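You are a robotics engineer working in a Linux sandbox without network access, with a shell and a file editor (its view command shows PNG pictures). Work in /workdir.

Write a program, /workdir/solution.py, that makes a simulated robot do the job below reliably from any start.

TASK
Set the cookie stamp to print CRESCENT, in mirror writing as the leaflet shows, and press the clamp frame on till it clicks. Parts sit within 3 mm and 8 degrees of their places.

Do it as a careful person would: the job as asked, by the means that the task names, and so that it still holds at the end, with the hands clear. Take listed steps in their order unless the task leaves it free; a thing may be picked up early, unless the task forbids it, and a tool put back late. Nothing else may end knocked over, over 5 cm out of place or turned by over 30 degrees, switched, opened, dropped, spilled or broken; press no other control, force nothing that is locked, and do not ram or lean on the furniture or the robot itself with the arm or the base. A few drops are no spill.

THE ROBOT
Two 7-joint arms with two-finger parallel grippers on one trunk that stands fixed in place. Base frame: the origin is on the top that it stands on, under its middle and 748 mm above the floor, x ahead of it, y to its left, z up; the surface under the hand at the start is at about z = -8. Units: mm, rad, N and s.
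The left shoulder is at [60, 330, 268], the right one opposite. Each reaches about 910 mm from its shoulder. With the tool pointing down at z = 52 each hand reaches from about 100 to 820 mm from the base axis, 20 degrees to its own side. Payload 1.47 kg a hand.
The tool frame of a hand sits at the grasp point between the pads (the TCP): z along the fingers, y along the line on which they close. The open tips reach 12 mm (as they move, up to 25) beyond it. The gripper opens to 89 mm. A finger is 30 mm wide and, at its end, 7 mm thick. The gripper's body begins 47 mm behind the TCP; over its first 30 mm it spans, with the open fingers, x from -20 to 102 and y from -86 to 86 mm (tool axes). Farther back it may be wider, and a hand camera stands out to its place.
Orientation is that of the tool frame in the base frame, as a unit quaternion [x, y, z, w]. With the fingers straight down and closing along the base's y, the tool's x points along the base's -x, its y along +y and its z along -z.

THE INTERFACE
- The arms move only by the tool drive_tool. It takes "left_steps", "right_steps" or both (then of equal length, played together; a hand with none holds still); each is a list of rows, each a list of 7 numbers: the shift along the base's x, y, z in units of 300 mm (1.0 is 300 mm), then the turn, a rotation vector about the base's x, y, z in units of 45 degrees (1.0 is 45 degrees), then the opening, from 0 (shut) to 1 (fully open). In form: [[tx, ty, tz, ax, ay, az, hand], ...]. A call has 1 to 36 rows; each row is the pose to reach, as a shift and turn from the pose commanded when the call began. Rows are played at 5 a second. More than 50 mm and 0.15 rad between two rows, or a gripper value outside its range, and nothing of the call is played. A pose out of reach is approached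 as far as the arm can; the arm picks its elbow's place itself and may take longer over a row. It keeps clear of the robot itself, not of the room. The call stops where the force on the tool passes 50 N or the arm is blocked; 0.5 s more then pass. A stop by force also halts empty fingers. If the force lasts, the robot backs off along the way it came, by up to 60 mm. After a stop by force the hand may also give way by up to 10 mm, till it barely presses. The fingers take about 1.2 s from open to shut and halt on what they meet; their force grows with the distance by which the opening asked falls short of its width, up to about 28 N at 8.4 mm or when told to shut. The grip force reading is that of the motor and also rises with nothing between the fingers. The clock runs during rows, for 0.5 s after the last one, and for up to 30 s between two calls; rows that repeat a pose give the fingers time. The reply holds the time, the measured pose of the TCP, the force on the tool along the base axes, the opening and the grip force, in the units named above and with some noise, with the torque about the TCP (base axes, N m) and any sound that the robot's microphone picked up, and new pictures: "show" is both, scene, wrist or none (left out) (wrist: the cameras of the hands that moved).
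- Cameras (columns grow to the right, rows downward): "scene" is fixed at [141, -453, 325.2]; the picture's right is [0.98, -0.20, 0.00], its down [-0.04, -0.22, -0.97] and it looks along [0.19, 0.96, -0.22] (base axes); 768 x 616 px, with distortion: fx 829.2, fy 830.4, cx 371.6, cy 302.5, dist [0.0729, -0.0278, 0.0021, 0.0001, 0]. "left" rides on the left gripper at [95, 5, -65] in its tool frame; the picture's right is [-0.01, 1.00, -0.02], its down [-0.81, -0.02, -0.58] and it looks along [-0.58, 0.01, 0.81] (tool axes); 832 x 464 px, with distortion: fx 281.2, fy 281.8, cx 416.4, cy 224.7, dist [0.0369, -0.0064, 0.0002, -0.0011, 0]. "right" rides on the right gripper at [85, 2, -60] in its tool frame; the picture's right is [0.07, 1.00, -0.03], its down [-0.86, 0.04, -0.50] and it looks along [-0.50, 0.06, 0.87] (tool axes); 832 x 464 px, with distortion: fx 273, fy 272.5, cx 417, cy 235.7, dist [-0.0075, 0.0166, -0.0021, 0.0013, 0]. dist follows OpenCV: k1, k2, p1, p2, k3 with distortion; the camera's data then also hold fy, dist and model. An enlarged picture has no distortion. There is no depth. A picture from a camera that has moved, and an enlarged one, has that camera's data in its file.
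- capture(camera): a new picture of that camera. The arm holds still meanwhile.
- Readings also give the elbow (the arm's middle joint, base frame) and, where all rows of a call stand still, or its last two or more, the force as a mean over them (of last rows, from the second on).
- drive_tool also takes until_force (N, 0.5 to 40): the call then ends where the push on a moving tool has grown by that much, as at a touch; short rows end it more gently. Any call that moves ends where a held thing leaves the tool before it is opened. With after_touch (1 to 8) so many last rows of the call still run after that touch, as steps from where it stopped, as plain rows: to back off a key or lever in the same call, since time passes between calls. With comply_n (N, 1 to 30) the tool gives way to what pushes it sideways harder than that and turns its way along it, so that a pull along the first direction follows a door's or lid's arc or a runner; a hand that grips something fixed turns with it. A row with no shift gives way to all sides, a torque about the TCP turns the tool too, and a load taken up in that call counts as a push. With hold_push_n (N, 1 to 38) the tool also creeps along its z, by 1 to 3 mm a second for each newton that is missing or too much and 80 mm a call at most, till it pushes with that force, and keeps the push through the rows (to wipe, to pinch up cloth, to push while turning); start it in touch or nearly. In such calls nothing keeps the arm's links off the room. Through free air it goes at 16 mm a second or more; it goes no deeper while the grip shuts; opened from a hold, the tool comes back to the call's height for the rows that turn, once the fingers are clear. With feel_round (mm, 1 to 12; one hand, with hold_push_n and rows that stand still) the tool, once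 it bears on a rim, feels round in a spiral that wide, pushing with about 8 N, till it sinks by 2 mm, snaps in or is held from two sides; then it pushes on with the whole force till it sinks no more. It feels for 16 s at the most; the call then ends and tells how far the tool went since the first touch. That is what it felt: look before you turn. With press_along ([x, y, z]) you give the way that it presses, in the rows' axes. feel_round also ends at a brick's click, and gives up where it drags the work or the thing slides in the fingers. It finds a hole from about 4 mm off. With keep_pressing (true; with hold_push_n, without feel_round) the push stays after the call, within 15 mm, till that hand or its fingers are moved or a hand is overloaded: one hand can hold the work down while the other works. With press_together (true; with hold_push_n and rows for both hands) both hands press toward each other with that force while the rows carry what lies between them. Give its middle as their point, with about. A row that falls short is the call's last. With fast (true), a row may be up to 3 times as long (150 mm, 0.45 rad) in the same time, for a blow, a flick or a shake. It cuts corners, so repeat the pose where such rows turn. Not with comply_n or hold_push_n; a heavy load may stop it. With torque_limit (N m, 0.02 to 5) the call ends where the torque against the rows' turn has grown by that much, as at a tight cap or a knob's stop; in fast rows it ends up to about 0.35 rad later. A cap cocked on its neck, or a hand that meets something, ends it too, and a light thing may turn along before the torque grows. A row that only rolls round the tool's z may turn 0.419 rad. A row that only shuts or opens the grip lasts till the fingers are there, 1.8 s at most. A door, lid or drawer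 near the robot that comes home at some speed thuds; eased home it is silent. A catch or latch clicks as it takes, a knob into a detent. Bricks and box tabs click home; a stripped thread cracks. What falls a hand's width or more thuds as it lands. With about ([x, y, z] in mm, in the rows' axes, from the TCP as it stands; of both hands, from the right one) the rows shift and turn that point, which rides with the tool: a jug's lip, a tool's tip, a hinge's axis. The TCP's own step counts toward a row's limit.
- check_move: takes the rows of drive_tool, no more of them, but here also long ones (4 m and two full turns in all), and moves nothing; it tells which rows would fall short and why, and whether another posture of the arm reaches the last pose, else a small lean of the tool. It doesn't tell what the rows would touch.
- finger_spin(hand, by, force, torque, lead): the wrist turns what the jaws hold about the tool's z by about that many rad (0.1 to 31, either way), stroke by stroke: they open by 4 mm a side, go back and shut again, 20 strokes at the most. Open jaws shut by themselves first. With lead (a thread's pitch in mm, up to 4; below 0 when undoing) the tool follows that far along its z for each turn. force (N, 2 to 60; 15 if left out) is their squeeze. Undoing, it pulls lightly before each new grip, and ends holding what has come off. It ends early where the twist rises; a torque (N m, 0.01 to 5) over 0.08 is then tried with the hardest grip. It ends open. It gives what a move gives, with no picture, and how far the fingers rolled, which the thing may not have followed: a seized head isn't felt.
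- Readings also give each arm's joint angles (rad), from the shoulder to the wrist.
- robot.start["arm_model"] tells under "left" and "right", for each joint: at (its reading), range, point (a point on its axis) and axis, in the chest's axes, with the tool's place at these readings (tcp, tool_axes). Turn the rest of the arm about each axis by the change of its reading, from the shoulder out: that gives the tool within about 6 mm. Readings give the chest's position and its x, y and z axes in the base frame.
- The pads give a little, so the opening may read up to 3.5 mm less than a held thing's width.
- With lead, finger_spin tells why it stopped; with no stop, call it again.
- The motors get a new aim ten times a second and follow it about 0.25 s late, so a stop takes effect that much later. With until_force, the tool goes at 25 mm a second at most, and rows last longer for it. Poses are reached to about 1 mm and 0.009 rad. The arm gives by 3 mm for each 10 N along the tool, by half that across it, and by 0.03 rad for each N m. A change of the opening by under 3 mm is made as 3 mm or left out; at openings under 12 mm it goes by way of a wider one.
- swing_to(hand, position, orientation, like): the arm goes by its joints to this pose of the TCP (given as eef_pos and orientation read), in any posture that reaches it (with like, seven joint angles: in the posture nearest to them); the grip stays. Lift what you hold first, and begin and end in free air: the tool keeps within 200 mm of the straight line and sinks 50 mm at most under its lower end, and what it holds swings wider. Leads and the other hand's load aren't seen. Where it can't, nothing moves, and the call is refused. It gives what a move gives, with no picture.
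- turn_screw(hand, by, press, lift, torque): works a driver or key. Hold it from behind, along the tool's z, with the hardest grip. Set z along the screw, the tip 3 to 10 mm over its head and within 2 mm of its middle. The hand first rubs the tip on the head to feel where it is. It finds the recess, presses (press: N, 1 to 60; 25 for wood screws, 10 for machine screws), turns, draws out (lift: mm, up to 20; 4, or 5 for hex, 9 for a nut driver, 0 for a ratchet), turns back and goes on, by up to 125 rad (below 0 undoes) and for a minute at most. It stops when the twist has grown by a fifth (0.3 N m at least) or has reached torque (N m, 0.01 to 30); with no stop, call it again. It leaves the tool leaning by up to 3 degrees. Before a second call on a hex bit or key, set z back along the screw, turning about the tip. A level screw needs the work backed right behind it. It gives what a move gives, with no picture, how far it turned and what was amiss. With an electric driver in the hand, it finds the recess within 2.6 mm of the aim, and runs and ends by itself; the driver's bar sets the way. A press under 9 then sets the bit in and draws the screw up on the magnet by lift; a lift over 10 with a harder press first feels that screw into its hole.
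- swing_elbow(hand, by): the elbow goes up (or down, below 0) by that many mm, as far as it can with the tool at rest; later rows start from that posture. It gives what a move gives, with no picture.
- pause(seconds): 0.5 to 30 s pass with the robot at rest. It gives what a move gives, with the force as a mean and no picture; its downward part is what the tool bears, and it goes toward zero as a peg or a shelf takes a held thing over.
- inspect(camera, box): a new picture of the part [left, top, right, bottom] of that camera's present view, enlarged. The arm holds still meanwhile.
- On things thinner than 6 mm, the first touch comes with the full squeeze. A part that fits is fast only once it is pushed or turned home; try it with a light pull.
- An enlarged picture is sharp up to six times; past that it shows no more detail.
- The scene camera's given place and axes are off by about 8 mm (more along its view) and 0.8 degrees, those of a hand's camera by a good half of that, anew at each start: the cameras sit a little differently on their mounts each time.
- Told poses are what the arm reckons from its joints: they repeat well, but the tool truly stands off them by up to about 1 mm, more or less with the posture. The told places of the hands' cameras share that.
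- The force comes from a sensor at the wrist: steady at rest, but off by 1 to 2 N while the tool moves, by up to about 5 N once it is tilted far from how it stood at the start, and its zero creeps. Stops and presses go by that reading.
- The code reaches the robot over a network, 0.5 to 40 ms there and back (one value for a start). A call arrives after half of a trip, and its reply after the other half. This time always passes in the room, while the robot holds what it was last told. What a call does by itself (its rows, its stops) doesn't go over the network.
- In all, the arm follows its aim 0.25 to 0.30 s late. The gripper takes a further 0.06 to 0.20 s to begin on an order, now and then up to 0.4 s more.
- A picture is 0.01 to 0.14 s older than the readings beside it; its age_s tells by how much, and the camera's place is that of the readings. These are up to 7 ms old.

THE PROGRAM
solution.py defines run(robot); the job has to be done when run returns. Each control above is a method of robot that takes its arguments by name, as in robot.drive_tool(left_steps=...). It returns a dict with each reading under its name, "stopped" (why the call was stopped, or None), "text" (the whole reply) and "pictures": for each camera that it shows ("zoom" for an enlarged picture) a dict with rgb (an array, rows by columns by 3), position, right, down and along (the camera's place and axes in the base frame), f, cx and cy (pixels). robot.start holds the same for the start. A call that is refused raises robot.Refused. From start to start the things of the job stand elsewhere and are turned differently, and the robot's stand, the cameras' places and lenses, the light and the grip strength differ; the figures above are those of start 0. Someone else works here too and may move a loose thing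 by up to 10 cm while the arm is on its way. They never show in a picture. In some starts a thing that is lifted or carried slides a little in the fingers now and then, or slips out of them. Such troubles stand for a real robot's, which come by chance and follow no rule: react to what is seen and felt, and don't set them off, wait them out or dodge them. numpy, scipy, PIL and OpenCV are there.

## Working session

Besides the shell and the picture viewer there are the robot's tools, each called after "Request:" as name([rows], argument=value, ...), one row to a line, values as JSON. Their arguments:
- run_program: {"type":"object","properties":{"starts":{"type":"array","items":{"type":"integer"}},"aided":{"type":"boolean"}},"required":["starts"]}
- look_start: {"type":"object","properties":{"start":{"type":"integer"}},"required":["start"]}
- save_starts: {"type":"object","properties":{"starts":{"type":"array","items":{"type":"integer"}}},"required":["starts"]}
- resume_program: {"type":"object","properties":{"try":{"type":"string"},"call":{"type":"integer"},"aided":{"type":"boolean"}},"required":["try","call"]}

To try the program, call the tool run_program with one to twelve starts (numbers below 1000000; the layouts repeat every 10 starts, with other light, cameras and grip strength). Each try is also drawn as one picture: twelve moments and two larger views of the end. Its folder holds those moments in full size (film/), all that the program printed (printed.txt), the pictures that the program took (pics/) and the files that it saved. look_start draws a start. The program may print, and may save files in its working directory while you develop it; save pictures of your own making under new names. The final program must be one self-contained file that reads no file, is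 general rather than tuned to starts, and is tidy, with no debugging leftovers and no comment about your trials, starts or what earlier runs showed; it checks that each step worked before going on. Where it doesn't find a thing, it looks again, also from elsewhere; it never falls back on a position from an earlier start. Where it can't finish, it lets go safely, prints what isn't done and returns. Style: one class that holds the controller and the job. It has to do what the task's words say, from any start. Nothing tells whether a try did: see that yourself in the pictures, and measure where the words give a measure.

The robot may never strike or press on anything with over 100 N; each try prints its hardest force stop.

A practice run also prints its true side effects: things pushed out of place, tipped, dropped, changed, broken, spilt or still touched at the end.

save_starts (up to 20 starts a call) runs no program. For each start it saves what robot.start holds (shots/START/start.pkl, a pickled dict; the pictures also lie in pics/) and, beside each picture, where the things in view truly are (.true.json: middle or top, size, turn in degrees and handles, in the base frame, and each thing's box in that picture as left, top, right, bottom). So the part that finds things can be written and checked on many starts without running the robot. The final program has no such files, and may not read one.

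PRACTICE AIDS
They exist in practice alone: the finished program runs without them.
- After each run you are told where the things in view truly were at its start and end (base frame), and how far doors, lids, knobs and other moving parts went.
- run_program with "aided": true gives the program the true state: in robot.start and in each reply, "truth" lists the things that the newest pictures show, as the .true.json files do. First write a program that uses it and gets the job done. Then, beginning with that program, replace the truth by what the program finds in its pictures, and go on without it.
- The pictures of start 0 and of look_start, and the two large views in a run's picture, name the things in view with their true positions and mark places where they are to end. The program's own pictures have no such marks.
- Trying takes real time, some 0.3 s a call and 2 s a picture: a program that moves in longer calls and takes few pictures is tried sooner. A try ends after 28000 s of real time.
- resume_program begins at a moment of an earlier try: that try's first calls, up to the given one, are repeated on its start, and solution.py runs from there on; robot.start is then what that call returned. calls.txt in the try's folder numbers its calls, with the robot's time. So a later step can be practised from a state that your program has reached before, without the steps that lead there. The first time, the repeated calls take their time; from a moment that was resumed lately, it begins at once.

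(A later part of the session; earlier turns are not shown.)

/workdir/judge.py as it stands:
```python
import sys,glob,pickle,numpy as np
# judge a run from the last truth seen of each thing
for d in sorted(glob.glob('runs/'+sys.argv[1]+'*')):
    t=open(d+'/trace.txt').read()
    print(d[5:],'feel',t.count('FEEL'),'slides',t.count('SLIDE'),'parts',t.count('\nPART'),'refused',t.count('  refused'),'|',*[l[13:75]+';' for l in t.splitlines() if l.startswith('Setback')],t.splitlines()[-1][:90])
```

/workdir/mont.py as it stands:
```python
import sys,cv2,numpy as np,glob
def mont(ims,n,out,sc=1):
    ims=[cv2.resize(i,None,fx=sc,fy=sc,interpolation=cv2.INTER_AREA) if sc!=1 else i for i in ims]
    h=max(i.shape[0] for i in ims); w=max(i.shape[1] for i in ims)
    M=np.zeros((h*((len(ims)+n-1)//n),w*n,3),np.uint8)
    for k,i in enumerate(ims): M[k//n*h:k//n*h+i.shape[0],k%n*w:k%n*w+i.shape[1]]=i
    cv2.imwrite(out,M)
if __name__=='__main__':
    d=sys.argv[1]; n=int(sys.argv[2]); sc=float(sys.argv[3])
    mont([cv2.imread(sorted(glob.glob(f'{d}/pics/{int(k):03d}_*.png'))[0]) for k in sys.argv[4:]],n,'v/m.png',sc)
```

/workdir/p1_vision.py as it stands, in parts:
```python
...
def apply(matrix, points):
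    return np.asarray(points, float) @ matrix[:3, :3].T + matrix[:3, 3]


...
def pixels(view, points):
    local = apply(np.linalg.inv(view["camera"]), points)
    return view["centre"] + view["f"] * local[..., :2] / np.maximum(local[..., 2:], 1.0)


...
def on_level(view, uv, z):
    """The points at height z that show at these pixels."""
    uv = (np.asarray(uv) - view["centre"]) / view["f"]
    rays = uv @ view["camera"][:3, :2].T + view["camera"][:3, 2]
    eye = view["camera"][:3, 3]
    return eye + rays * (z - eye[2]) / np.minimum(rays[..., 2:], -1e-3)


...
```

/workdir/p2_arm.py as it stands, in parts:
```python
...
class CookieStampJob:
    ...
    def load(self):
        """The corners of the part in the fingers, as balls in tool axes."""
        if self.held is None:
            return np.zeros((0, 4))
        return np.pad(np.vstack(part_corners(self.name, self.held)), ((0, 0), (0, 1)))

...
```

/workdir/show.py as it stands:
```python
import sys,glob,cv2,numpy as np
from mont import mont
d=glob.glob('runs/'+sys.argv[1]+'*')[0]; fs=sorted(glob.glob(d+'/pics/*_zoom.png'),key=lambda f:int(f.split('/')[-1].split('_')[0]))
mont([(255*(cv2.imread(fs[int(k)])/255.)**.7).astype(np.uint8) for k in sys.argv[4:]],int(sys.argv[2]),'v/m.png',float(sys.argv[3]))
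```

Request:
run_program(starts=[400,401,402,403,404,405,406,407,408,409,414,419], aided=true)

```text
start 400: the program ran to its end; ended at 410 s after 327 calls; force stops 0; side effects: none; picture: runs/017_start400/film.png
truly, at the start (base frame, mm): letter c block middle [340.0, 426.0, 9.0], turned 95.0 degrees; letter r block middle [355.0, 375.0, 9.0], turned -104.0 degrees; letter e block middle [374.0, 115.0, 9.0], turned 75.0 degrees; letter s block middle [362.0, 198.0, 9.0], turned 137.0 degrees; letter c block middle [361.0, 158.0, 9.0], turned 3.0 degrees; letter e block middle [359.0, 314.0, 9.0], turned -111.0 degrees; letter n block middle [342.0, 466.0, 9.0], turned 48.0 degrees; letter t block middle [339.0, 523.0, 9.0], turned 29.0 degrees; clamp frame middle [226.0, 218.0, -2.0], turned -89.0 degrees; star die middle [343.0, -2.0, 6.0], turned -127.0 degrees; crescent die middle [376.0, -130.0, 6.0], turned -69.0 degrees; leaflet middle [555.0, 264.0, 131.0], turned -83.0 degrees; hand wheel middle [262.0, 21.0, 1.0], turned -46.0 degrees; nose collar middle [269.0, -78.0, 1.0], turned -81.0 degrees; ribbon die middle [428.0, -204.0, 6.0], turned -114.0 degrees; leaflet middle [647.0, -206.0, 131.0], turned -85.0 degrees
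truly, at the end (base frame, mm): letter c block middle [289.0, 363.0, 43.0], turned -87.0 degrees; letter r block middle [292.0, 308.0, 43.0], turned -87.0 degrees; letter e block middle [291.0, 326.0, 43.0], turned -87.0 degrees; letter s block middle [290.0, 345.0, 43.0], turned 93.0 degrees; letter c block middle [293.0, 290.0, 43.0], turned -87.0 degrees; letter e block middle [288.0, 382.0, 43.0], turned -87.0 degrees; letter n block middle [287.0, 400.0, 43.0], turned 93.0 degrees; letter t block middle [286.0, 419.0, 43.0], turned -87.0 degrees; clamp frame middle [289.0, 354.0, 44.0], turned -87.0 degrees; stamp block middle [289.0, 354.0, 17.0], turned -87.0 degrees; letter a block middle [355.0, 344.0, 9.0], turned -84.0 degrees; letter tray middle [356.0, 321.0, -4.0], turned -87.0 degrees; letter l block middle [360.0, 255.0, 9.0], turned 93.0 degrees; leaflet middle [555.0, 264.0, 131.0], turned -83.0 degrees; press barrel middle [377.0, -292.0, 40.0], turned -113.0 degrees; hand wheel middle [262.0, 21.0, 1.0], turned -46.0 degrees
RESULT 9 t 410.4

start 401: the program ran to its end; ended at 396 s after 303 calls; force stops 0; side effects: none; picture: runs/017_start401/film.png
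truly, at the start (base frame, mm): letter c block middle [437.0, 236.0, 7.0], turned 21.0 degrees; letter r block middle [433.0, 137.0, 7.0], turned 136.0 degrees; letter e block middle [438.0, 432.0, 7.0], turned -177.0 degrees; letter s block middle [426.0, 399.0, 7.0], turned -156.0 degrees; letter c block middle [407.0, 72.0, 7.0], turned 177.0 degrees; letter e block middle [417.0, 371.0, 7.0], turned 70.0 degrees; letter n block middle [436.0, 305.0, 7.0], turned -66.0 degrees; letter t block middle [415.0, 112.0, 7.0], turned 30.0 degrees; clamp frame middle [224.0, 122.0, -3.0], turned -68.0 degrees; leaflet middle [600.0, 365.0, 119.0], turned -96.0 degrees; star die middle [346.0, 5.0, 6.0], turned -105.0 degrees; stamp block middle [294.0, 351.0, 14.0], turned -90.0 degrees; letter a block middle [425.0, 274.0, 7.0], turned -87.0 degrees; letter l block middle [424.0, 191.0, 7.0], turned 90.0 degrees; leaflet middle [585.0, -216.0, 119.0], turned -83.0 degrees; letter tray middle [425.0, 254.0, -4.0], turned -90.0 degrees
truly, at the end (base frame, mm): letter c block middle [295.0, 295.0, 37.0], turned -90.0 degrees; letter r block middle [295.0, 312.0, 37.0], turned -90.0 degrees; letter e block middle [294.0, 376.0, 37.0], turned -90.0 degrees; letter s block middle [294.0, 344.0, 37.0], turned 90.0 degrees; letter c block middle [295.0, 360.0, 37.0], turned -90.0 degrees; letter e block middle [295.0, 328.0, 37.0], turned -88.0 degrees; letter n block middle [295.0, 392.0, 37.0], turned -90.0 degrees; letter t block middle [295.0, 408.0, 37.0], turned -90.0 degrees; clamp frame middle [295.0, 352.0, 37.0], turned -90.0 degrees; stamp block middle [295.0, 352.0, 14.0], turned -90.0 degrees; letter a block middle [425.0, 274.0, 7.0], turned -87.0 degrees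; letter tray middle [425.0, 254.0, -4.0], turned -90.0 degrees; letter l block middle [424.0, 191.0, 7.0], turned 90.0 degrees; leaflet middle [600.0, 365.0, 119.0], turned -96.0 degrees; press barrel middle [270.0, -317.0, 41.0], turned -101.0 degrees; star die middle [346.0, 5.0, 6.0], turned -105.0 degrees
RESULT 9 t 395.8

start 402: the program ran to its end; ended at 427 s after 320 calls; force stops 0; side effects: none; picture: runs/017_start402/film.png
truly, at the start (base frame, mm): letter c block middle [376.0, 424.0, 9.0], turned -154.0 degrees; letter r block middle [378.0, 196.0, 9.0], turned 86.0 degrees; letter e block middle [373.0, 473.0, 9.0], turned -24.0 degrees; letter s block middle [350.0, 127.0, 9.0], turned 5.0 degrees; letter c block middle [355.0, 401.0, 9.0], turned 95.0 degrees; letter e block middle [373.0, 523.0, 9.0], turned 117.0 degrees; letter n block middle [365.0, 311.0, 9.0], turned 146.0 degrees; letter t block middle [350.0, 160.0, 9.0], turned 37.0 degrees; clamp frame middle [175.0, 129.0, -1.0], turned -119.0 degrees; star die middle [366.0, 2.0, 6.0], turned -111.0 degrees; leaflet middle [597.0, -196.0, 137.0], turned -89.0 degrees; crescent die middle [371.0, -118.0, 6.0], turned -100.0 degrees; stamp block middle [273.0, 369.0, 16.0], turned -89.0 degrees; letter a block middle [362.0, 344.0, 9.0], turned -86.0 degrees; leaflet middle [549.0, 355.0, 137.0], turned -98.0 degrees; hand wheel middle [241.0, 31.0, 3.0], turned -31.0 degrees
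truly, at the end (base frame, mm): letter c block middle [273.0, 378.0, 39.0], turned -89.0 degrees; letter r block middle [273.0, 328.0, 39.0], turned -89.0 degrees; letter e block middle [272.0, 394.0, 39.0], turned -89.0 degrees; letter s block middle [273.0, 361.0, 39.0], turned -89.0 degrees; letter c block middle [273.0, 312.0, 39.0], turned -89.0 degrees; letter e block middle [273.0, 345.0, 39.0], turned -89.0 degrees; letter n block middle [272.0, 410.0, 39.0], turned -89.0 degrees; letter t block middle [272.0, 427.0, 39.0], turned -89.0 degrees; clamp frame middle [273.0, 369.0, 40.0], turned -89.0 degrees; stamp block middle [273.0, 369.0, 16.0], turned -89.0 degrees; letter a block middle [361.0, 344.0, 9.0], turned -86.0 degrees; letter tray middle [362.0, 321.0, -2.0], turned -89.0 degrees; letter l block middle [363.0, 252.0, 9.0], turned 91.0 degrees; leaflet middle [549.0, 355.0, 137.0], turned -98.0 degrees; press barrel middle [352.0, -276.0, 42.0], turned -74.0 degrees; hand wheel middle [241.0, 31.0, 3.0], turned -31.0 degrees
RESULT 9 t 426.6

start 403: the program ran to its end; ended at 415 s after 326 calls; force stops 0; side effects: none; picture: runs/017_start403/film.png
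truly, at the start (base frame, mm): letter c block middle [358.0, 462.0, 8.0], turned 79.0 degrees; letter r block middle [356.0, 547.0, 8.0], turned -73.0 degrees; letter e block middle [384.0, 330.0, 8.0], turned -1.0 degrees; letter s block middle [401.0, 227.0, 8.0], turned -119.0 degrees; letter c block middle [393.0, 413.0, 8.0], turned -92.0 degrees; letter e block middle [380.0, 500.0, 8.0], turned -109.0 degrees; letter n block middle [409.0, 161.0, 8.0], turned 117.0 degrees; letter t block middle [424.0, 202.0, 8.0], turned -129.0 degrees; clamp frame middle [245.0, 161.0, -3.0], turned -102.0 degrees; star die middle [362.0, -31.0, 5.0], turned -130.0 degrees; hand wheel middle [283.0, 23.0, 1.0], turned -91.0 degrees; leaflet middle [581.0, 327.0, 134.0], turned -83.0 degrees; crescent die middle [404.0, -118.0, 5.0], turned -28.0 degrees; letter l block middle [402.0, 287.0, 8.0], turned 100.0 degrees; letter a block middle [387.0, 378.0, 8.0], turned -77.0 degrees; leaflet middle [638.0, -166.0, 134.0], turned -84.0 degrees
truly, at the end (base frame, mm): letter c block middle [266.0, 378.0, 41.0], turned -84.0 degrees; letter r block middle [272.0, 325.0, 41.0], turned -85.0 degrees; letter e block middle [270.0, 343.0, 41.0], turned -84.0 degrees; letter s block middle [268.0, 360.0, 41.0], turned -84.0 degrees; letter c block middle [273.0, 307.0, 41.0], turned -84.0 degrees; letter e block middle [265.0, 395.0, 41.0], turned -83.0 degrees; letter n block middle [263.0, 413.0, 41.0], turned -84.0 degrees; letter t block middle [261.0, 430.0, 41.0], turned -85.0 degrees; clamp frame middle [267.0, 369.0, 41.0], turned -84.0 degrees; stamp block middle [267.0, 369.0, 16.0], turned -84.0 degrees; letter a block middle [387.0, 378.0, 8.0], turned -77.0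 degrees; letter tray middle [390.0, 355.0, -5.0], turned -80.0 degrees; letter l block middle [402.0, 287.0, 8.0], turned 100.0 degrees; leaflet middle [581.0, 327.0, 134.0], turned -83.0 degrees; press barrel middle [391.0, -258.0, 47.0], turned -37.0 degrees; hand wheel middle [283.0, 23.0, 1.0], turned -91.0 degrees
RESULT 9 t 414.6

start 404: the program ran to its end; ended at 448 s after 330 calls; force stops 0; side effects: none; picture: runs/017_start404/film.png
truly, at the start (base frame, mm): letter c block middle [311.0, 353.0, 7.0], turned 157.0 degrees; letter r block middle [347.0, 203.0, 7.0], turned -60.0 degrees; letter e block middle [280.0, 482.0, 7.0], turned -92.0 degrees; letter s block middle [346.0, 264.0, 7.0], turned -79.0 degrees; letter c block middle [280.0, 547.0, 7.0], turned 12.0 degrees; letter e block middle [324.0, 224.0, 7.0], turned 120.0 degrees; letter n block middle [292.0, 437.0, 7.0], turned -91.0 degrees; letter t block middle [264.0, 582.0, 7.0], turned 146.0 degrees; clamp frame middle [144.0, 148.0, -4.0], turned -102.0 degrees; star die middle [365.0, 50.0, 5.0], turned -113.0 degrees; crescent die middle [334.0, -26.0, 5.0], turned -54.0 degrees; leaflet middle [473.0, 436.0, 122.0], turned -80.0 degrees; hand wheel middle [284.0, 97.0, 0.0], turned -112.0 degrees; ribbon die middle [413.0, -121.0, 5.0], turned -58.0 degrees; nose collar middle [250.0, -56.0, 0.0], turned -84.0 degrees; press barrel middle [416.0, -198.0, 42.0], turned -123.0 degrees
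truly, at the end (base frame, mm): letter c block middle [237.0, 362.0, 36.0], turned -79.0 degrees; letter r block middle [234.0, 379.0, 36.0], turned -79.0 degrees; letter e block middle [221.0, 441.0, 36.0], turned -79.0 degrees; letter s block middle [227.0, 410.0, 36.0], turned -78.0 degrees; letter c block middle [224.0, 426.0, 36.0], turned -78.0 degrees; letter e block middle [230.0, 394.0, 36.0], turned -79.0 degrees; letter n block middle [218.0, 457.0, 36.0], turned -79.0 degrees; letter t block middle [215.0, 473.0, 36.0], turned -78.0 degrees; clamp frame middle [226.0, 418.0, 36.0], turned -79.0 degrees; stamp block middle [226.0, 418.0, 13.0], turned -79.0 degrees; letter a block middle [307.0, 407.0, 7.0], turned -77.0 degrees; letter tray middle [310.0, 386.0, -5.0], turned -80.0 degrees; letter l block middle [321.0, 321.0, 7.0], turned 100.0 degrees; leaflet middle [473.0, 436.0, 122.0], turned -80.0 degrees; hand wheel middle [284.0, 97.0, 0.0], turned -112.0 degrees; chilled dough log middle [297.0, -290.0, 25.0], turned -169.0 degrees
RESULT 9 t 448.0

start 405: the program ran to its end; ended at 403 s after 326 calls; force stops 0; side effects: none; picture: runs/017_start405/film.png
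truly, at the start (base frame, mm): letter c block middle [362.0, 535.0, 7.0], turned -60.0 degrees; letter r block middle [386.0, 102.0, 7.0], turned -61.0 degrees; letter e block middle [380.0, 141.0, 7.0], turned -72.0 degrees; letter s block middle [375.0, 381.0, 7.0], turned 150.0 degrees; letter c block middle [382.0, 290.0, 7.0], turned 41.0 degrees; letter e block middle [365.0, 487.0, 7.0], turned 176.0 degrees; letter n block middle [374.0, 184.0, 7.0], turned 113.0 degrees; letter t block middle [372.0, 434.0, 7.0], turned -157.0 degrees; clamp frame middle [234.0, 114.0, -3.0], turned -70.0 degrees; leaflet middle [558.0, 389.0, 122.0], turned -89.0 degrees; letter a block middle [377.0, 326.0, 7.0], turned -83.0 degrees; star die middle [316.0, -2.0, 4.0], turned -71.0 degrees; stamp block middle [247.0, 359.0, 15.0], turned -86.0 degrees; letter tray middle [379.0, 302.0, -5.0], turned -86.0 degrees; crescent die middle [337.0, -104.0, 4.0], turned -96.0 degrees; hand wheel middle [240.0, -12.0, 1.0], turned -59.0 degrees
truly, at the end (base frame, mm): letter c block middle [247.0, 368.0, 40.0], turned -85.0 degrees; letter r block middle [251.0, 315.0, 40.0], turned -86.0 degrees; letter e block middle [249.0, 332.0, 40.0], turned -86.0 degrees; letter s block middle [248.0, 350.0, 40.0], turned 94.0 degrees; letter c block middle [252.0, 298.0, 40.0], turned -86.0 degrees; letter e block middle [246.0, 385.0, 40.0], turned -86.0 degrees; letter n block middle [244.0, 403.0, 40.0], turned -86.0 degrees; letter t block middle [243.0, 420.0, 40.0], turned -86.0 degrees; clamp frame middle [247.0, 359.0, 40.0], turned -85.0 degrees; stamp block middle [247.0, 359.0, 15.0], turned -86.0 degrees; letter a block middle [377.0, 326.0, 7.0], turned -83.0 degrees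; letter tray middle [379.0, 302.0, -5.0], turned -86.0 degrees; letter l block middle [383.0, 231.0, 7.0], turned 94.0 degrees; leaflet middle [558.0, 389.0, 122.0], turned -89.0 degrees; press barrel middle [359.0, -323.0, 41.0], turned -124.0 degrees; star die middle [316.0, -2.0, 4.0], turned -71.0 degrees
RESULT 9 t 402.9

start 406: the program ran to its end; ended at 476 s after 359 calls; force stops 0; side effects: none; picture: runs/017_start406/film.png
truly, at the start (base frame, mm): letter c block middle [327.0, 397.0, 9.0], turned -74.0 degrees; letter r block middle [353.0, 175.0, 9.0], turned -36.0 degrees; letter e block middle [343.0, 231.0, 9.0], turned -131.0 degrees; letter s block middle [343.0, 450.0, 9.0], turned 82.0 degrees; letter c block middle [351.0, 126.0, 9.0], turned 6.0 degrees; letter e block middle [338.0, 514.0, 9.0], turned 146.0 degrees; letter n block middle [344.0, 305.0, 9.0], turned 55.0 degrees; letter t block middle [320.0, 478.0, 9.0], turned -22.0 degrees; clamp frame middle [214.0, 169.0, -2.0], turned -72.0 degrees; letter a block middle [341.0, 360.0, 9.0], turned -82.0 degrees; leaflet middle [541.0, 253.0, 124.0], turned -76.0 degrees; letter tray middle [343.0, 338.0, -3.0], turned -85.0 degrees; stamp block middle [265.0, 357.0, 15.0], turned -86.0 degrees; star die middle [332.0, 5.0, 6.0], turned -49.0 degrees; letter l block middle [349.0, 274.0, 9.0], turned 95.0 degrees; leaflet middle [593.0, -213.0, 124.0], turned -74.0 degrees
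truly, at the end (base frame, mm): letter c block middle [270.0, 300.0, 38.0], turned -86.0 degrees; letter r block middle [269.0, 317.0, 38.0], turned -86.0 degrees; letter e block middle [268.0, 333.0, 38.0], turned -86.0 degrees; letter s block middle [267.0, 348.0, 38.0], turned -86.0 degrees; letter c block middle [265.0, 365.0, 38.0], turned -86.0 degrees; letter e block middle [264.0, 381.0, 38.0], turned -86.0 degrees; letter n block middle [263.0, 396.0, 38.0], turned 94.0 degrees; letter t block middle [262.0, 413.0, 38.0], turned -86.0 degrees; clamp frame middle [266.0, 357.0, 38.0], turned -86.0 degrees; stamp block middle [266.0, 357.0, 15.0], turned -86.0 degrees; letter a block middle [341.0, 360.0, 9.0], turned -82.0 degrees; letter tray middle [343.0, 338.0, -3.0], turned -85.0 degrees; letter l block middle [349.0, 274.0, 9.0], turned 95.0 degrees; leaflet middle [541.0, 253.0, 124.0], turned -76.0 degrees; hand wheel middle [270.0, 38.0, 2.0], turned -102.0 degrees; press barrel middle [342.0, -313.0, 42.0], turned -81.0 degrees
RESULT 9 t 476.1

start 407: the program ran to its end; ended at 570 s after 413 calls; force stops 0; side effects: none; picture: runs/017_start407/film.png
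truly, at the start (base frame, mm): letter c block middle [309.0, 273.0, 10.0], turned 39.0 degrees; letter r block middle [259.0, 33.0, 10.0], turned 72.0 degrees; letter e block middle [266.0, -17.0, 10.0], turned -11.0 degrees; letter s block middle [296.0, 177.0, 10.0], turned 134.0 degrees; letter c block middle [338.0, 343.0, 10.0], turned 147.0 degrees; letter e block middle [319.0, 312.0, 10.0], turned -14.0 degrees; letter n block middle [330.0, 395.0, 10.0], turned 148.0 degrees; letter t block middle [284.0, 96.0, 10.0], turned -154.0 degrees; clamp frame middle [148.0, 44.0, -1.0], turned -74.0 degrees; leaflet middle [502.0, 161.0, 123.0], turned -114.0 degrees; stamp block middle [222.0, 231.0, 18.0], turned -100.0 degrees; letter a block middle [300.0, 212.0, 10.0], turned -98.0 degrees; letter l block middle [284.0, 128.0, 10.0], turned 79.0 degrees; letter tray middle [296.0, 191.0, -3.0], turned -101.0 degrees
truly, at the end (base frame, mm): letter c block middle [211.0, 168.0, 44.0], turned -100.0 degrees; letter r block middle [214.0, 185.0, 44.0], turned -100.0 degrees; letter e block middle [216.0, 204.0, 44.0], turned -100.0 degrees; letter s block middle [220.0, 222.0, 44.0], turned -100.0 degrees; letter c block middle [223.0, 240.0, 44.0], turned -100.0 degrees; letter e block middle [226.0, 258.0, 44.0], turned -101.0 degrees; letter n block middle [229.0, 276.0, 44.0], turned 80.0 degrees; letter t block middle [232.0, 294.0, 44.0], turned -100.0 degrees; clamp frame middle [100.0, 25.0, -1.0], turned -72.0 degrees; hand wheel middle [108.0, -107.0, 3.0], turned -100.0 degrees; letter l block middle [284.0, 128.0, 10.0], turned 79.0 degrees; stamp block middle [221.0, 231.0, 18.0], turned -100.0 degrees; star die middle [210.0, -147.0, 7.0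], turned -121.0 degrees; letter tray middle [296.0, 191.0, -3.0], turned -101.0 degrees; letter a block middle [300.0, 212.0, 10.0], turned -98.0 degrees; nose collar middle [82.0, -220.0, 2.0], turned -95.0 degrees
RESULT 8 t 569.9

start 408: the program ran to its end; ended at 419 s after 325 calls; force stops 0; side effects: none; picture: runs/017_start408/film.png
truly, at the start (base frame, mm): letter c block middle [371.0, 535.0, 8.0], turned 45.0 degrees; letter r block middle [391.0, 428.0, 8.0], turned 11.0 degrees; letter e block middle [378.0, 194.0, 8.0], turned 168.0 degrees; letter s block middle [372.0, 460.0, 8.0], turned 166.0 degrees; letter c block middle [382.0, 360.0, 8.0], turned -114.0 degrees; letter e block middle [372.0, 144.0, 8.0], turned -77.0 degrees; letter n block middle [366.0, 84.0, 8.0], turned 103.0 degrees; letter t block middle [379.0, 289.0, 8.0], turned -82.0 degrees; clamp frame middle [251.0, 127.0, -3.0], turned -122.0 degrees; stamp block middle [278.0, 339.0, 14.0], turned -90.0 degrees; letter a block middle [381.0, 329.0, 8.0], turned -88.0 degrees; letter tray middle [381.0, 304.0, -4.0], turned -91.0 degrees; leaflet middle [549.0, 254.0, 132.0], turned -93.0 degrees; star die middle [352.0, -62.0, 5.0], turned -134.0 degrees; letter l block middle [380.0, 231.0, 8.0], turned 89.0 degrees; hand wheel middle [236.0, -17.0, 2.0], turned -96.0 degrees
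truly, at the end (base frame, mm): letter c block middle [279.0, 348.0, 38.0], turned -90.0 degrees; letter r block middle [278.0, 299.0, 38.0], turned -90.0 degrees; letter e block middle [278.0, 364.0, 38.0], turned -90.0 degrees; letter s block middle [278.0, 332.0, 38.0], turned -90.0 degrees; letter c block middle [278.0, 283.0, 38.0], turned -90.0 degrees; letter e block middle [278.0, 315.0, 38.0], turned -90.0 degrees; letter n block middle [279.0, 380.0, 38.0], turned -90.0 degrees; letter t block middle [278.0, 397.0, 38.0], turned -90.0 degrees; clamp frame middle [278.0, 340.0, 38.0], turned -90.0 degrees; stamp block middle [278.0, 340.0, 14.0], turned -90.0 degrees; letter a block middle [381.0, 329.0, 8.0], turned -88.0 degrees; letter tray middle [381.0, 304.0, -4.0], turned -91.0 degrees; letter l block middle [380.0, 231.0, 8.0], turned 89.0 degrees; leaflet middle [549.0, 254.0, 132.0], turned -93.0 degrees; press barrel middle [260.0, -356.0, 47.0], turned -51.0 degrees; leaflet middle [551.0, -282.0, 132.0], turned -99.0 degrees
RESULT 9 t 419.0

start 409: the program ran to its end; ended at 424 s after 348 calls; force stops 0; side effects: none; picture: runs/017_start409/film.png
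truly, at the start (base frame, mm): letter c block middle [302.0, 511.0, 6.0], turned 71.0 degrees; letter r block middle [317.0, 455.0, 6.0], turned -79.0 degrees; letter e block middle [277.0, 542.0, 6.0], turned -49.0 degrees; letter s block middle [328.0, 279.0, 6.0], turned -28.0 degrees; letter c block middle [326.0, 244.0, 6.0], turned 42.0 degrees; letter e block middle [334.0, 364.0, 6.0], turned -78.0 degrees; letter n block middle [367.0, 176.0, 6.0], turned 17.0 degrees; letter t block middle [288.0, 585.0, 6.0], turned 159.0 degrees; clamp frame middle [242.0, 201.0, -4.0], turned -106.0 degrees; star die middle [342.0, 83.0, 5.0], turned -84.0 degrees; crescent die middle [349.0, -33.0, 5.0], turned -50.0 degrees; leaflet middle [503.0, 448.0, 113.0], turned -79.0 degrees; leaflet middle [594.0, -64.0, 113.0], turned -61.0 degrees; hand wheel middle [266.0, 82.0, 1.0], turned -36.0 degrees; ribbon die middle [405.0, -133.0, 5.0], turned -54.0 degrees; nose collar middle [234.0, -23.0, 1.0], turned -73.0 degrees
truly, at the end (base frame, mm): letter c block middle [188.0, 426.0, 35.0], turned -78.0 degrees; letter r block middle [198.0, 379.0, 35.0], turned -78.0 degrees; letter e block middle [184.0, 442.0, 35.0], turned -78.0 degrees; letter s block middle [191.0, 411.0, 35.0], turned -78.0 degrees; letter c block middle [201.0, 364.0, 35.0], turned -78.0 degrees; letter e block middle [195.0, 395.0, 35.0], turned -78.0 degrees; letter n block middle [181.0, 457.0, 35.0], turned 102.0 degrees; letter t block middle [178.0, 472.0, 35.0], turned -78.0 degrees; clamp frame middle [189.0, 418.0, 36.0], turned -78.0 degrees; stamp block middle [189.0, 418.0, 12.0], turned -78.0 degrees; letter a block middle [309.0, 410.0, 6.0], turned -76.0 degrees; letter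 tray middle [314.0, 388.0, -5.0], turned -79.0 degrees; letter l block middle [326.0, 320.0, 6.0], turned 101.0 degrees; leaflet middle [503.0, 448.0, 113.0], turned -79.0 degrees; hand wheel middle [266.0, 82.0, 1.0], turned -36.0 degrees; press barrel middle [355.0, -211.0, 44.0], turned -78.0 degrees
RESULT 9 t 423.7

start 414: the program ran to its end; ended at 485 s after 355 calls; force stops 0; side effects: none; picture: runs/017_start414/film.png
truly, at the start (base frame, mm): letter c block middle [311.0, 353.0, 7.0], turned 157.0 degrees; letter r block middle [347.0, 203.0, 7.0], turned -60.0 degrees; letter e block middle [280.0, 482.0, 7.0], turned -92.0 degrees; letter s block middle [346.0, 263.0, 7.0], turned -79.0 degrees; letter c block middle [280.0, 547.0, 7.0], turned 12.0 degrees; letter e block middle [324.0, 223.0, 7.0], turned 120.0 degrees; letter n block middle [292.0, 437.0, 7.0], turned -91.0 degrees; letter t block middle [265.0, 582.0, 7.0], turned 146.0 degrees; clamp frame middle [144.0, 148.0, -4.0], turned -102.0 degrees; leaflet middle [473.0, 435.0, 122.0], turned -80.0 degrees; star die middle [365.0, 49.0, 5.0], turned -113.0 degrees; leaflet middle [637.0, -142.0, 122.0], turned -75.0 degrees; letter a block middle [307.0, 407.0, 7.0], turned -77.0 degrees; crescent die middle [334.0, -26.0, 5.0], turned -54.0 degrees; ribbon die middle [413.0, -121.0, 5.0], turned -58.0 degrees; letter tray middle [310.0, 386.0, -5.0], turned -80.0 degrees
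truly, at the end (base frame, mm): letter c block middle [237.0, 363.0, 36.0], turned -79.0 degrees; letter r block middle [234.0, 378.0, 36.0], turned -79.0 degrees; letter e block middle [221.0, 441.0, 36.0], turned -79.0 degrees; letter s block middle [228.0, 410.0, 36.0], turned -79.0 degrees; letter c block middle [225.0, 425.0, 36.0], turned -79.0 degrees; letter e block middle [230.0, 394.0, 36.0], turned -78.0 degrees; letter n block middle [218.0, 457.0, 36.0], turned -79.0 degrees; letter t block middle [215.0, 472.0, 36.0], turned -79.0 degrees; clamp frame middle [226.0, 418.0, 36.0], turned -79.0 degrees; stamp block middle [226.0, 418.0, 13.0], turned -79.0 degrees; letter a block middle [307.0, 407.0, 7.0], turned -77.0 degrees; letter tray middle [310.0, 386.0, -5.0], turned -80.0 degrees; letter l block middle [321.0, 321.0, 7.0], turned 100.0 degrees; leaflet middle [473.0, 435.0, 122.0], turned -80.0 degrees; hand wheel middle [284.0, 96.0, 0.0], turned -112.0 degrees; chilled dough log middle [297.0, -291.0, 25.0], turned -169.0 degrees
RESULT 9 t 484.9

start 419: the program ran to its end; ended at 451 s after 338 calls; force stops 0; side effects: none; picture: runs/017_start419/film.png
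truly, at the start (base frame, mm): letter c block middle [302.0, 511.0, 6.0], turned 71.0 degrees; letter r block middle [317.0, 455.0, 6.0], turned -79.0 degrees; letter e block middle [277.0, 542.0, 6.0], turned -49.0 degrees; letter s block middle [328.0, 279.0, 6.0], turned -28.0 degrees; letter c block middle [326.0, 244.0, 6.0], turned 42.0 degrees; letter e block middle [334.0, 364.0, 6.0], turned -78.0 degrees; letter n block middle [367.0, 176.0, 6.0], turned 17.0 degrees; letter t block middle [288.0, 585.0, 6.0], turned 159.0 degrees; clamp frame middle [242.0, 201.0, -4.0], turned -106.0 degrees; star die middle [342.0, 83.0, 5.0], turned -84.0 degrees; leaflet middle [594.0, -64.0, 113.0], turned -61.0 degrees; crescent die middle [349.0, -33.0, 5.0], turned -50.0 degrees; hand wheel middle [266.0, 82.0, 1.0], turned -36.0 degrees; leaflet middle [503.0, 448.0, 113.0], turned -79.0 degrees; ribbon die middle [405.0, -133.0, 5.0], turned -54.0 degrees; letter l block middle [327.0, 320.0, 6.0], turned 101.0 degrees
truly, at the end (base frame, mm): letter c block middle [201.0, 364.0, 35.0], turned -78.0 degrees; letter r block middle [198.0, 380.0, 35.0], turned -78.0 degrees; letter e block middle [184.0, 442.0, 35.0], turned -78.0 degrees; letter s block middle [191.0, 410.0, 35.0], turned -78.0 degrees; letter c block middle [188.0, 426.0, 35.0], turned -78.0 degrees; letter e block middle [195.0, 395.0, 35.0], turned -78.0 degrees; letter n block middle [181.0, 457.0, 35.0], turned 102.0 degrees; letter t block middle [178.0, 472.0, 35.0], turned -78.0 degrees; clamp frame middle [190.0, 418.0, 36.0], turned -78.0 degrees; stamp block middle [190.0, 418.0, 12.0], turned -78.0 degrees; letter a block middle [310.0, 411.0, 6.0], turned -76.0 degrees;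 letter tray middle [314.0, 388.0, -5.0], turned -79.0 degrees; letter l block middle [327.0, 320.0, 6.0], turned 101.0 degrees; leaflet middle [503.0, 448.0, 113.0], turned -79.0 degrees; hand wheel middle [266.0, 82.0, 1.0], turned -36.0 degrees; press barrel middle [355.0, -211.0, 44.0], turned -78.0 degrees
RESULT 9 t 451.4
```

```bash
cd /workdir && python3 judge.py 017 | cut -c1-420; grep -A60 "PART frame" runs/017_start407/trace.txt | cut -c1-200 | head -90
```

```text
017_start400 feel 1 slides 0 parts 13 refused 0 | C: there is no room for the fingers; RESULT 9 t 410.4
017_start401 feel 1 slides 0 parts 10 refused 0 | RESULT 9 t 395.8
017_start402 feel 3 slides 2 parts 11 refused 0 | C: the fingers didn't get it square; RESULT 9 t 426.6
017_start403 feel 2 slides 1 parts 11 refused 0 | RESULT 9 t 414.6
017_start404 feel 4 slides 1 parts 12 refused 0 | RESULT 9 t 448.0
017_start405 feel 0 slides 0 parts 11 refused 0 | RESULT 9 t 402.9
017_start406 feel 3 slides 0 parts 13 refused 0 | E: the fingers didn't get it square; RESULT 9 t 476.1
017_start407 feel 4 slides 3 parts 14 refused 6 | frame: stopped in row 7 (left hand): the force on the tool cha; frame: it is no longer where it was seen; frame: the hand can't get at it; frame: the hand can't get at it; frame: the hand can't get at it; frame: the hand can't get at it; frame: the hand can't get at it; frame: the hand can't get at it; RESULT 8 t 569.9
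017_start408 feel 4 slides 0 parts 11 refused 0 | RESULT 9 t 419.0
017_start409 feel 0 slides 0 parts 11 refused 5 | RESULT 9 t 423.7
017_start414 feel 3 slides 1 parts 13 refused 0 | RESULT 9 t 484.9
017_start419 feel 6 slides 0 parts 11 refused 0 | RESULT 9 t 451.4
PART frame [149.17  45.82  -7.14] to [221.72 231.19  37.4 ] cost 3.5 grasp [-15.    0.   25.7] 0.0 52.2 [-0.59 -0.35  1.64  2.38 -2.64 -0.8   2.54]
    530.0 drive [256.8 316.1 157.5] err [ 0.1 -0.4  0.1] F [0.1, 0.1, -0.1] w 51.9  
    531.2 swing [-0.5  -0.59  0.57  2.7  -2.73 -0.77  2.47] off 0.01 [268.6 273.4 151.2] err [ 0.3 -0.  -0. ] F [0.4, -0.2, 0.0] w 51.9  
    532.4 swing [-0.53 -0.51  0.93  2.59 -2.71 -0.78  2.5 ] off 0.01 [260.7 208.2 136. ] err [-0.1 -0.3  0.3] F [0.2, -0.3, -0.4] w 51.9  
    533.6 swing [-0.56 -0.42  1.29  2.48 -2.68 -0.79  2.53] off 0.02 [221.3 132.3 116.6] err [-0.4 -0.1 -0.4] F [0.0, 0.2, -0.4] w 51.9  
    534.9 swing [-0.59 -0.34  1.65  2.38 -2.66 -0.8   2.56] off 0.10 [144.8  60.1 106.2] err [-0.3 -0.2  0.3] F [0.3, 0.0, -0.3] w 51.9  
    pic 78 take
    sees [('L', 283.0, 126.0)]
    sees frame [147.82  43.49  -8.22] [0.96, 0.96]
  seen [-1.42 -2.31 -1.06 -0.   -0.    0.  ] 0.6
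    538.1 drive [143.9  58.8  39.3] err [ 0.3  0.8 -0.1] F [0.3, 0.1, -0.1] w 51.9  
    540.0 drive [143.   58.3  27.8] err [-0.6  0.3 10.4] F [0.1, 0.8, 1.2] w 51.9 stopped in row 7 (left hand): the force on the tool changed by as much as was asked 
Setback with frame: stopped in row 7 (left hand): the force on the tool changed by as much as was asked; the commanded pose now lies on the row's line, as far along as the tool got
    pic 79 set_part
    542.3 drive [143.1  58.1  27.8] err [ 0.1 -0.2  0. ] F [-0.3, 0.4, 1.0] w 52.4  
    544.1 drive [144.1  58.4 106.1] err [1.1 0.1 0.1] F [0.3, 0.0, -0.1] w 51.9  
PART frame [147.82  43.49  -8.22] to [221.72 231.19  37.4 ] cost 2.8 grasp [ 0.   0.  25.7] 3.14 52.2 [-0.98 -0.19  2.15  2.29 -2.9  -0.76 -0.29]
    545.0 drive [144.   58.3 105.9] err [ 1.   0.  -0.1] F [0.3, 0.0, 0.1] w 51.9  
    546.7 swing [-0.72 -0.44  1.65  2.39 -2.63 -0.81  1.77] off 0.08 [182.2  86.1  95.6] err [ 0.2 -0.2 -0.1] F [-0.1, 0.0, -0.2] w 51.9  
    548.1 swing [-0.83 -0.41  1.76  2.38 -2.72 -0.78  1.1 ] off 0.01 [196.   99.8  88.5] err [-0.4  0.3 -0.2] F [0.2, 0.0, -0.1] w 51.9  
    549.7 swing [-0.91 -0.33  1.92  2.34 -2.81 -0.77  0.41] off 0.07 [182.5  83.   88.9] err [-0.2  0.  -0.2] F [0.4, 0.0, -0.2] w 51.9  
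    551.3 swing [-0.97 -0.2   2.14  2.29 -2.9  -0.76 -0.29] off 0.08 [147.6  43.6 105.9] err [-0.2  0.1 -0. ] F [0.3, -0.2, 0.0] w 51.9  
    pic 80 take
    sees [('L', 284.0, 127.0)]
    sees frame [99.99 26.08 -7.89] [0.93]
Setback with frame: it is no longer where it was seen
    pic 81 set_part
    554.8 drive [147.7  43.5 105.8] err [-0.1 -0.  -0.1] F [0.0, -0.1, -0.1] w 51.9  
Setback with frame: the hand can't get at it
    pic 82 set_part
    557.3 drive [147.7  43.5 105.8] err [-0.1 -0.  -0.1] F [0.0, -0.2, -0.1] w 51.9  
Setback with frame: the hand can't get at it
    pic 83 set_part
    559.9 drive [147.7  43.5 105.8] err [-0.1 -0.  -0.1] F [0.0, -0.1, -0.3] w 51.9  
Setback with frame: the hand can't get at it
    pic 84 set_part
    562.4 drive [147.7  43.5 105.8] err [-0.1 -0.  -0.1] F [0.2, -0.3, -0.3] w 51.9  
Setback with frame: the hand can't get at it
    pic 85 set_part
    564.9 drive [147.7  43.5 105.8] err [-0.1 -0.  -0.1] F [0.2, -0.2, -0.4] w 51.9  
Setback with frame: the hand can't get at it
    pic 86 set_part
    567.4 drive [147.7  43.5 105.8] err [-0.1 -0.  -0.1] F [0.1, -0.1, -0.4] w 51.9  
Setback with frame: the hand can't get at it
    pic 87 set_part
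Not done: frame (frame couldn't be put in its place).
    569.9 drive [147.7  43.5 105.8] err [-0.1 -0.  -0.1] F [0.1, 0.0, -0.6] w 51.9  
RESULT 8 t 569.9
```

View /workdir/runs/017_start407/film.png

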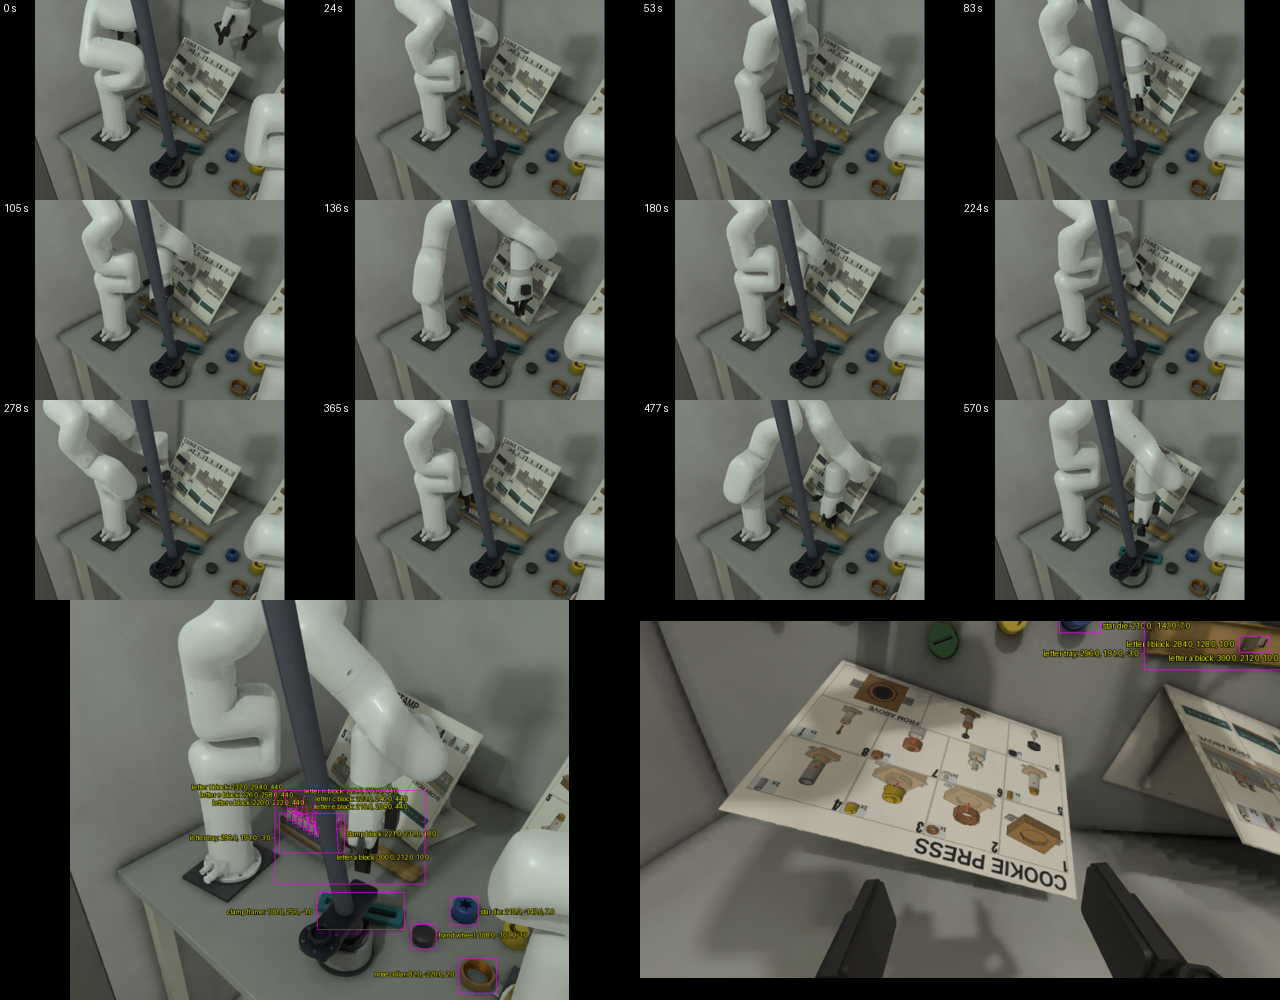

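```bash
cd /workdir && python3 show.py 017_start407 2 0.9 78 79 80 81 && ls runs/017_start407/film runs/017_start407/pics | head -30 && python3 - <<'E'
import cv2,glob
f=sorted(glob.glob('/workdir/runs/017_start407/film/*'))
im=cv2.imread([x for x in f if x.endswith('png')][11]); print(im.shape)
h,w=im.shape[:2]
cv2.imwrite('/workdir/v/a.png',cv2.resize(im[h//2:,w//4:],None,fx=2.5,fy=2.5,interpolation=cv2.INTER_CUBIC))
E
```

```text
runs/017_start407/film:
00_0s.png
01_24s.png
02_53s.png
03_83s.png
04_105s.png
05_136s.png
06_180s.png
07_224s.png
08_278s.png
09_365s.png
10_477s.png
11_570s.png

runs/017_start407/pics:
000_left.json
000_left.png
000_right.json
000_right.png
000_scene.json
000_scene.png
005_zoom.json
005_zoom.png
007_zoom.json
007_zoom.png
016_zoom.json
016_zoom.png
019_zoom.json
019_zoom.png
027_zoom.json
(400, 640, 3)
```

View /workdir/v/m.png

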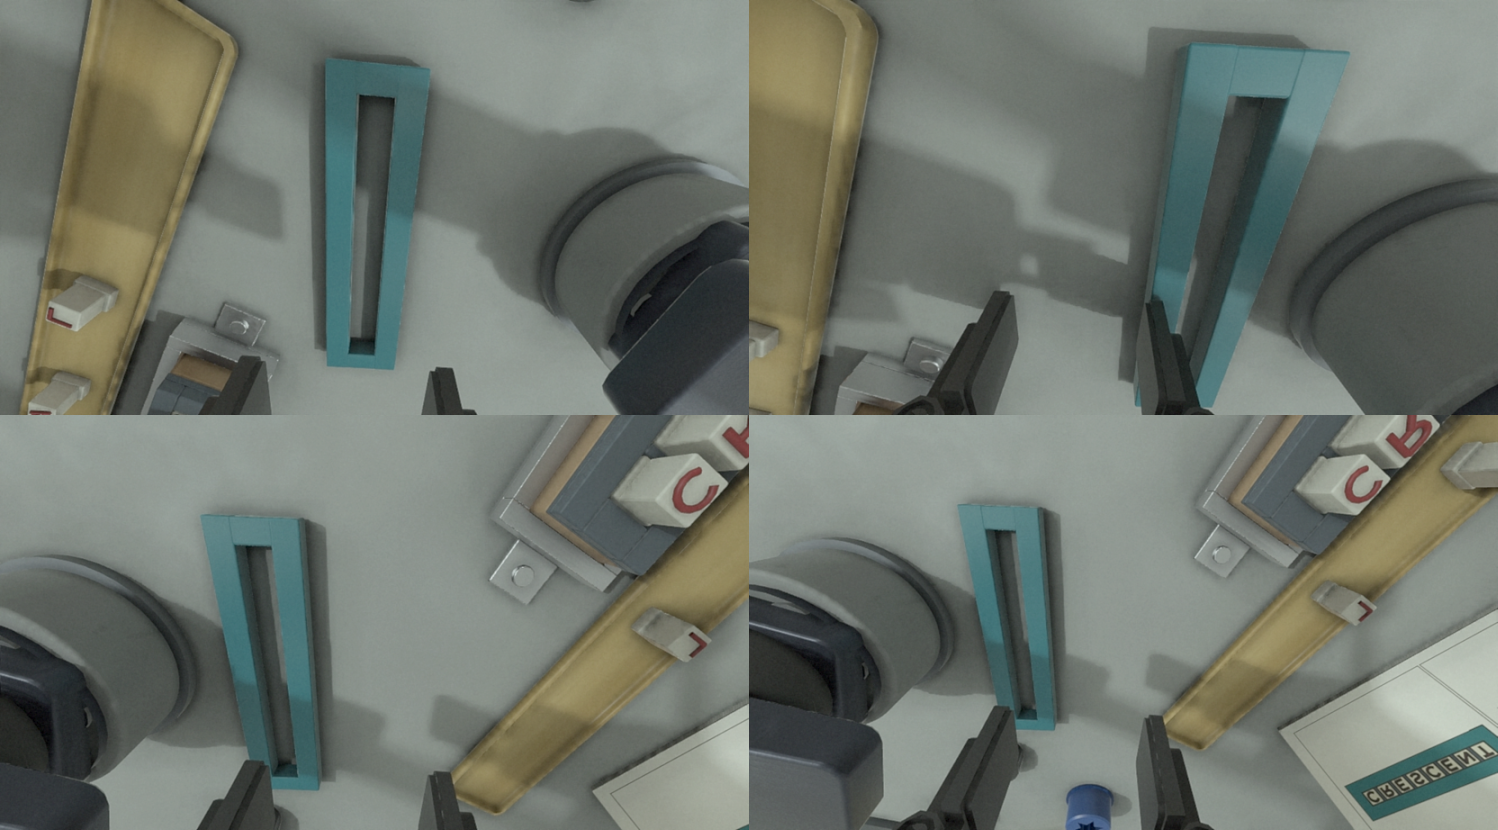

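View /workdir/v/a.png

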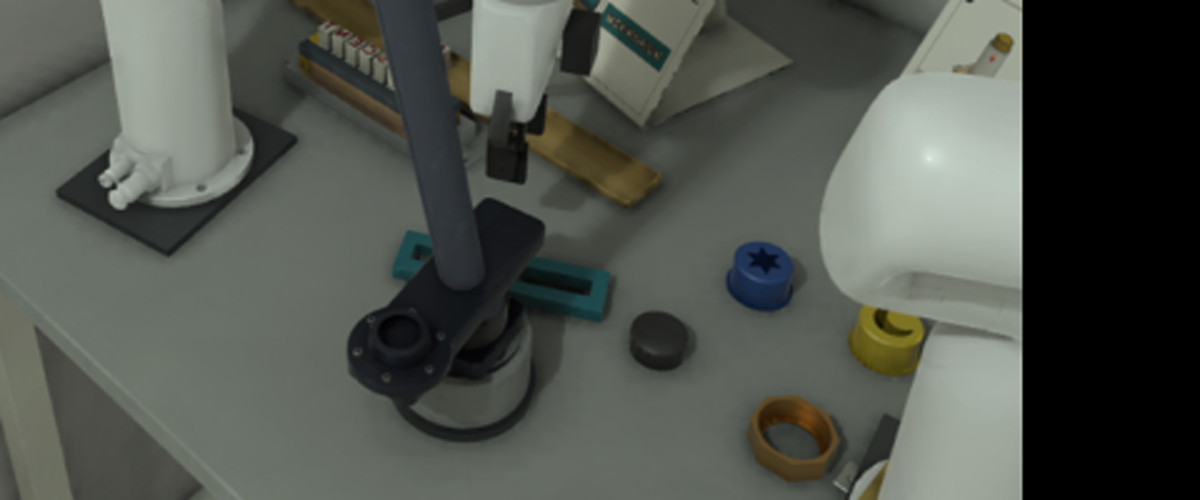

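```bash
cd /workdir && cat > t33.py <<'E'
import numpy as np, solution as M, dev, cv2
from mont import mont
V=dev.load('017_start407',M,[78,79,80,81])
import glob
ims=[]
def draw(v):
    im=(255*(v['rgb'][...,::-1]/255.)**.6).astype(np.uint8).copy()
    a=np.linspace(0,2*np.pi,60)
    def line(P,c):
        ok=M.apply(np.linalg.inv(v['camera']),P)[:,2]>5
        for p,q,o1,o2 in zip(M.pixels(v,P),M.pixels(v,P[1:]),ok,ok[1:]):
            if o1 and o2: cv2.line(im,tuple(p.astype(int).tolist()),tuple(q.astype(int).tolist()),c,1)
    for r,z in((60,-8),(55,0),(55,60)): line(np.c_[r*np.cos(a),r*np.sin(a),0*a+z],(0,255,0))
    return im
mont([draw(v) for v in V],2,'v/m.png',.9)
for v,uv in((V[0],(670,430)),(V[2],(120,425)),(V[3],(148,362))):
    print(v['camera'][:3,3],[M.on_level(v,uv,z).round() for z in (80,100,120,130,140)])
E
python3 t33.py
```

```text
[165.49 -32.14 165.37] [array([60., 30., 80.]), array([ 85.,  15., 100.]), array([110.,   1., 120.]), array([122.,  -6., 130.]), array([134., -14., 140.])]
[127.61 135.73 165.26] [array([67.,  8., 80.]), array([ 81.,  38., 100.]), array([ 95.,  68., 120.]), array([102.,  83., 130.]), array([110.,  98., 140.])]
[127.61 135.73 165.26] [array([67.,  5., 80.]), array([ 81.,  36., 100.]), array([ 95.,  66., 120.]), array([103.,  82., 130.]), array([110.,  97., 140.])]
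```

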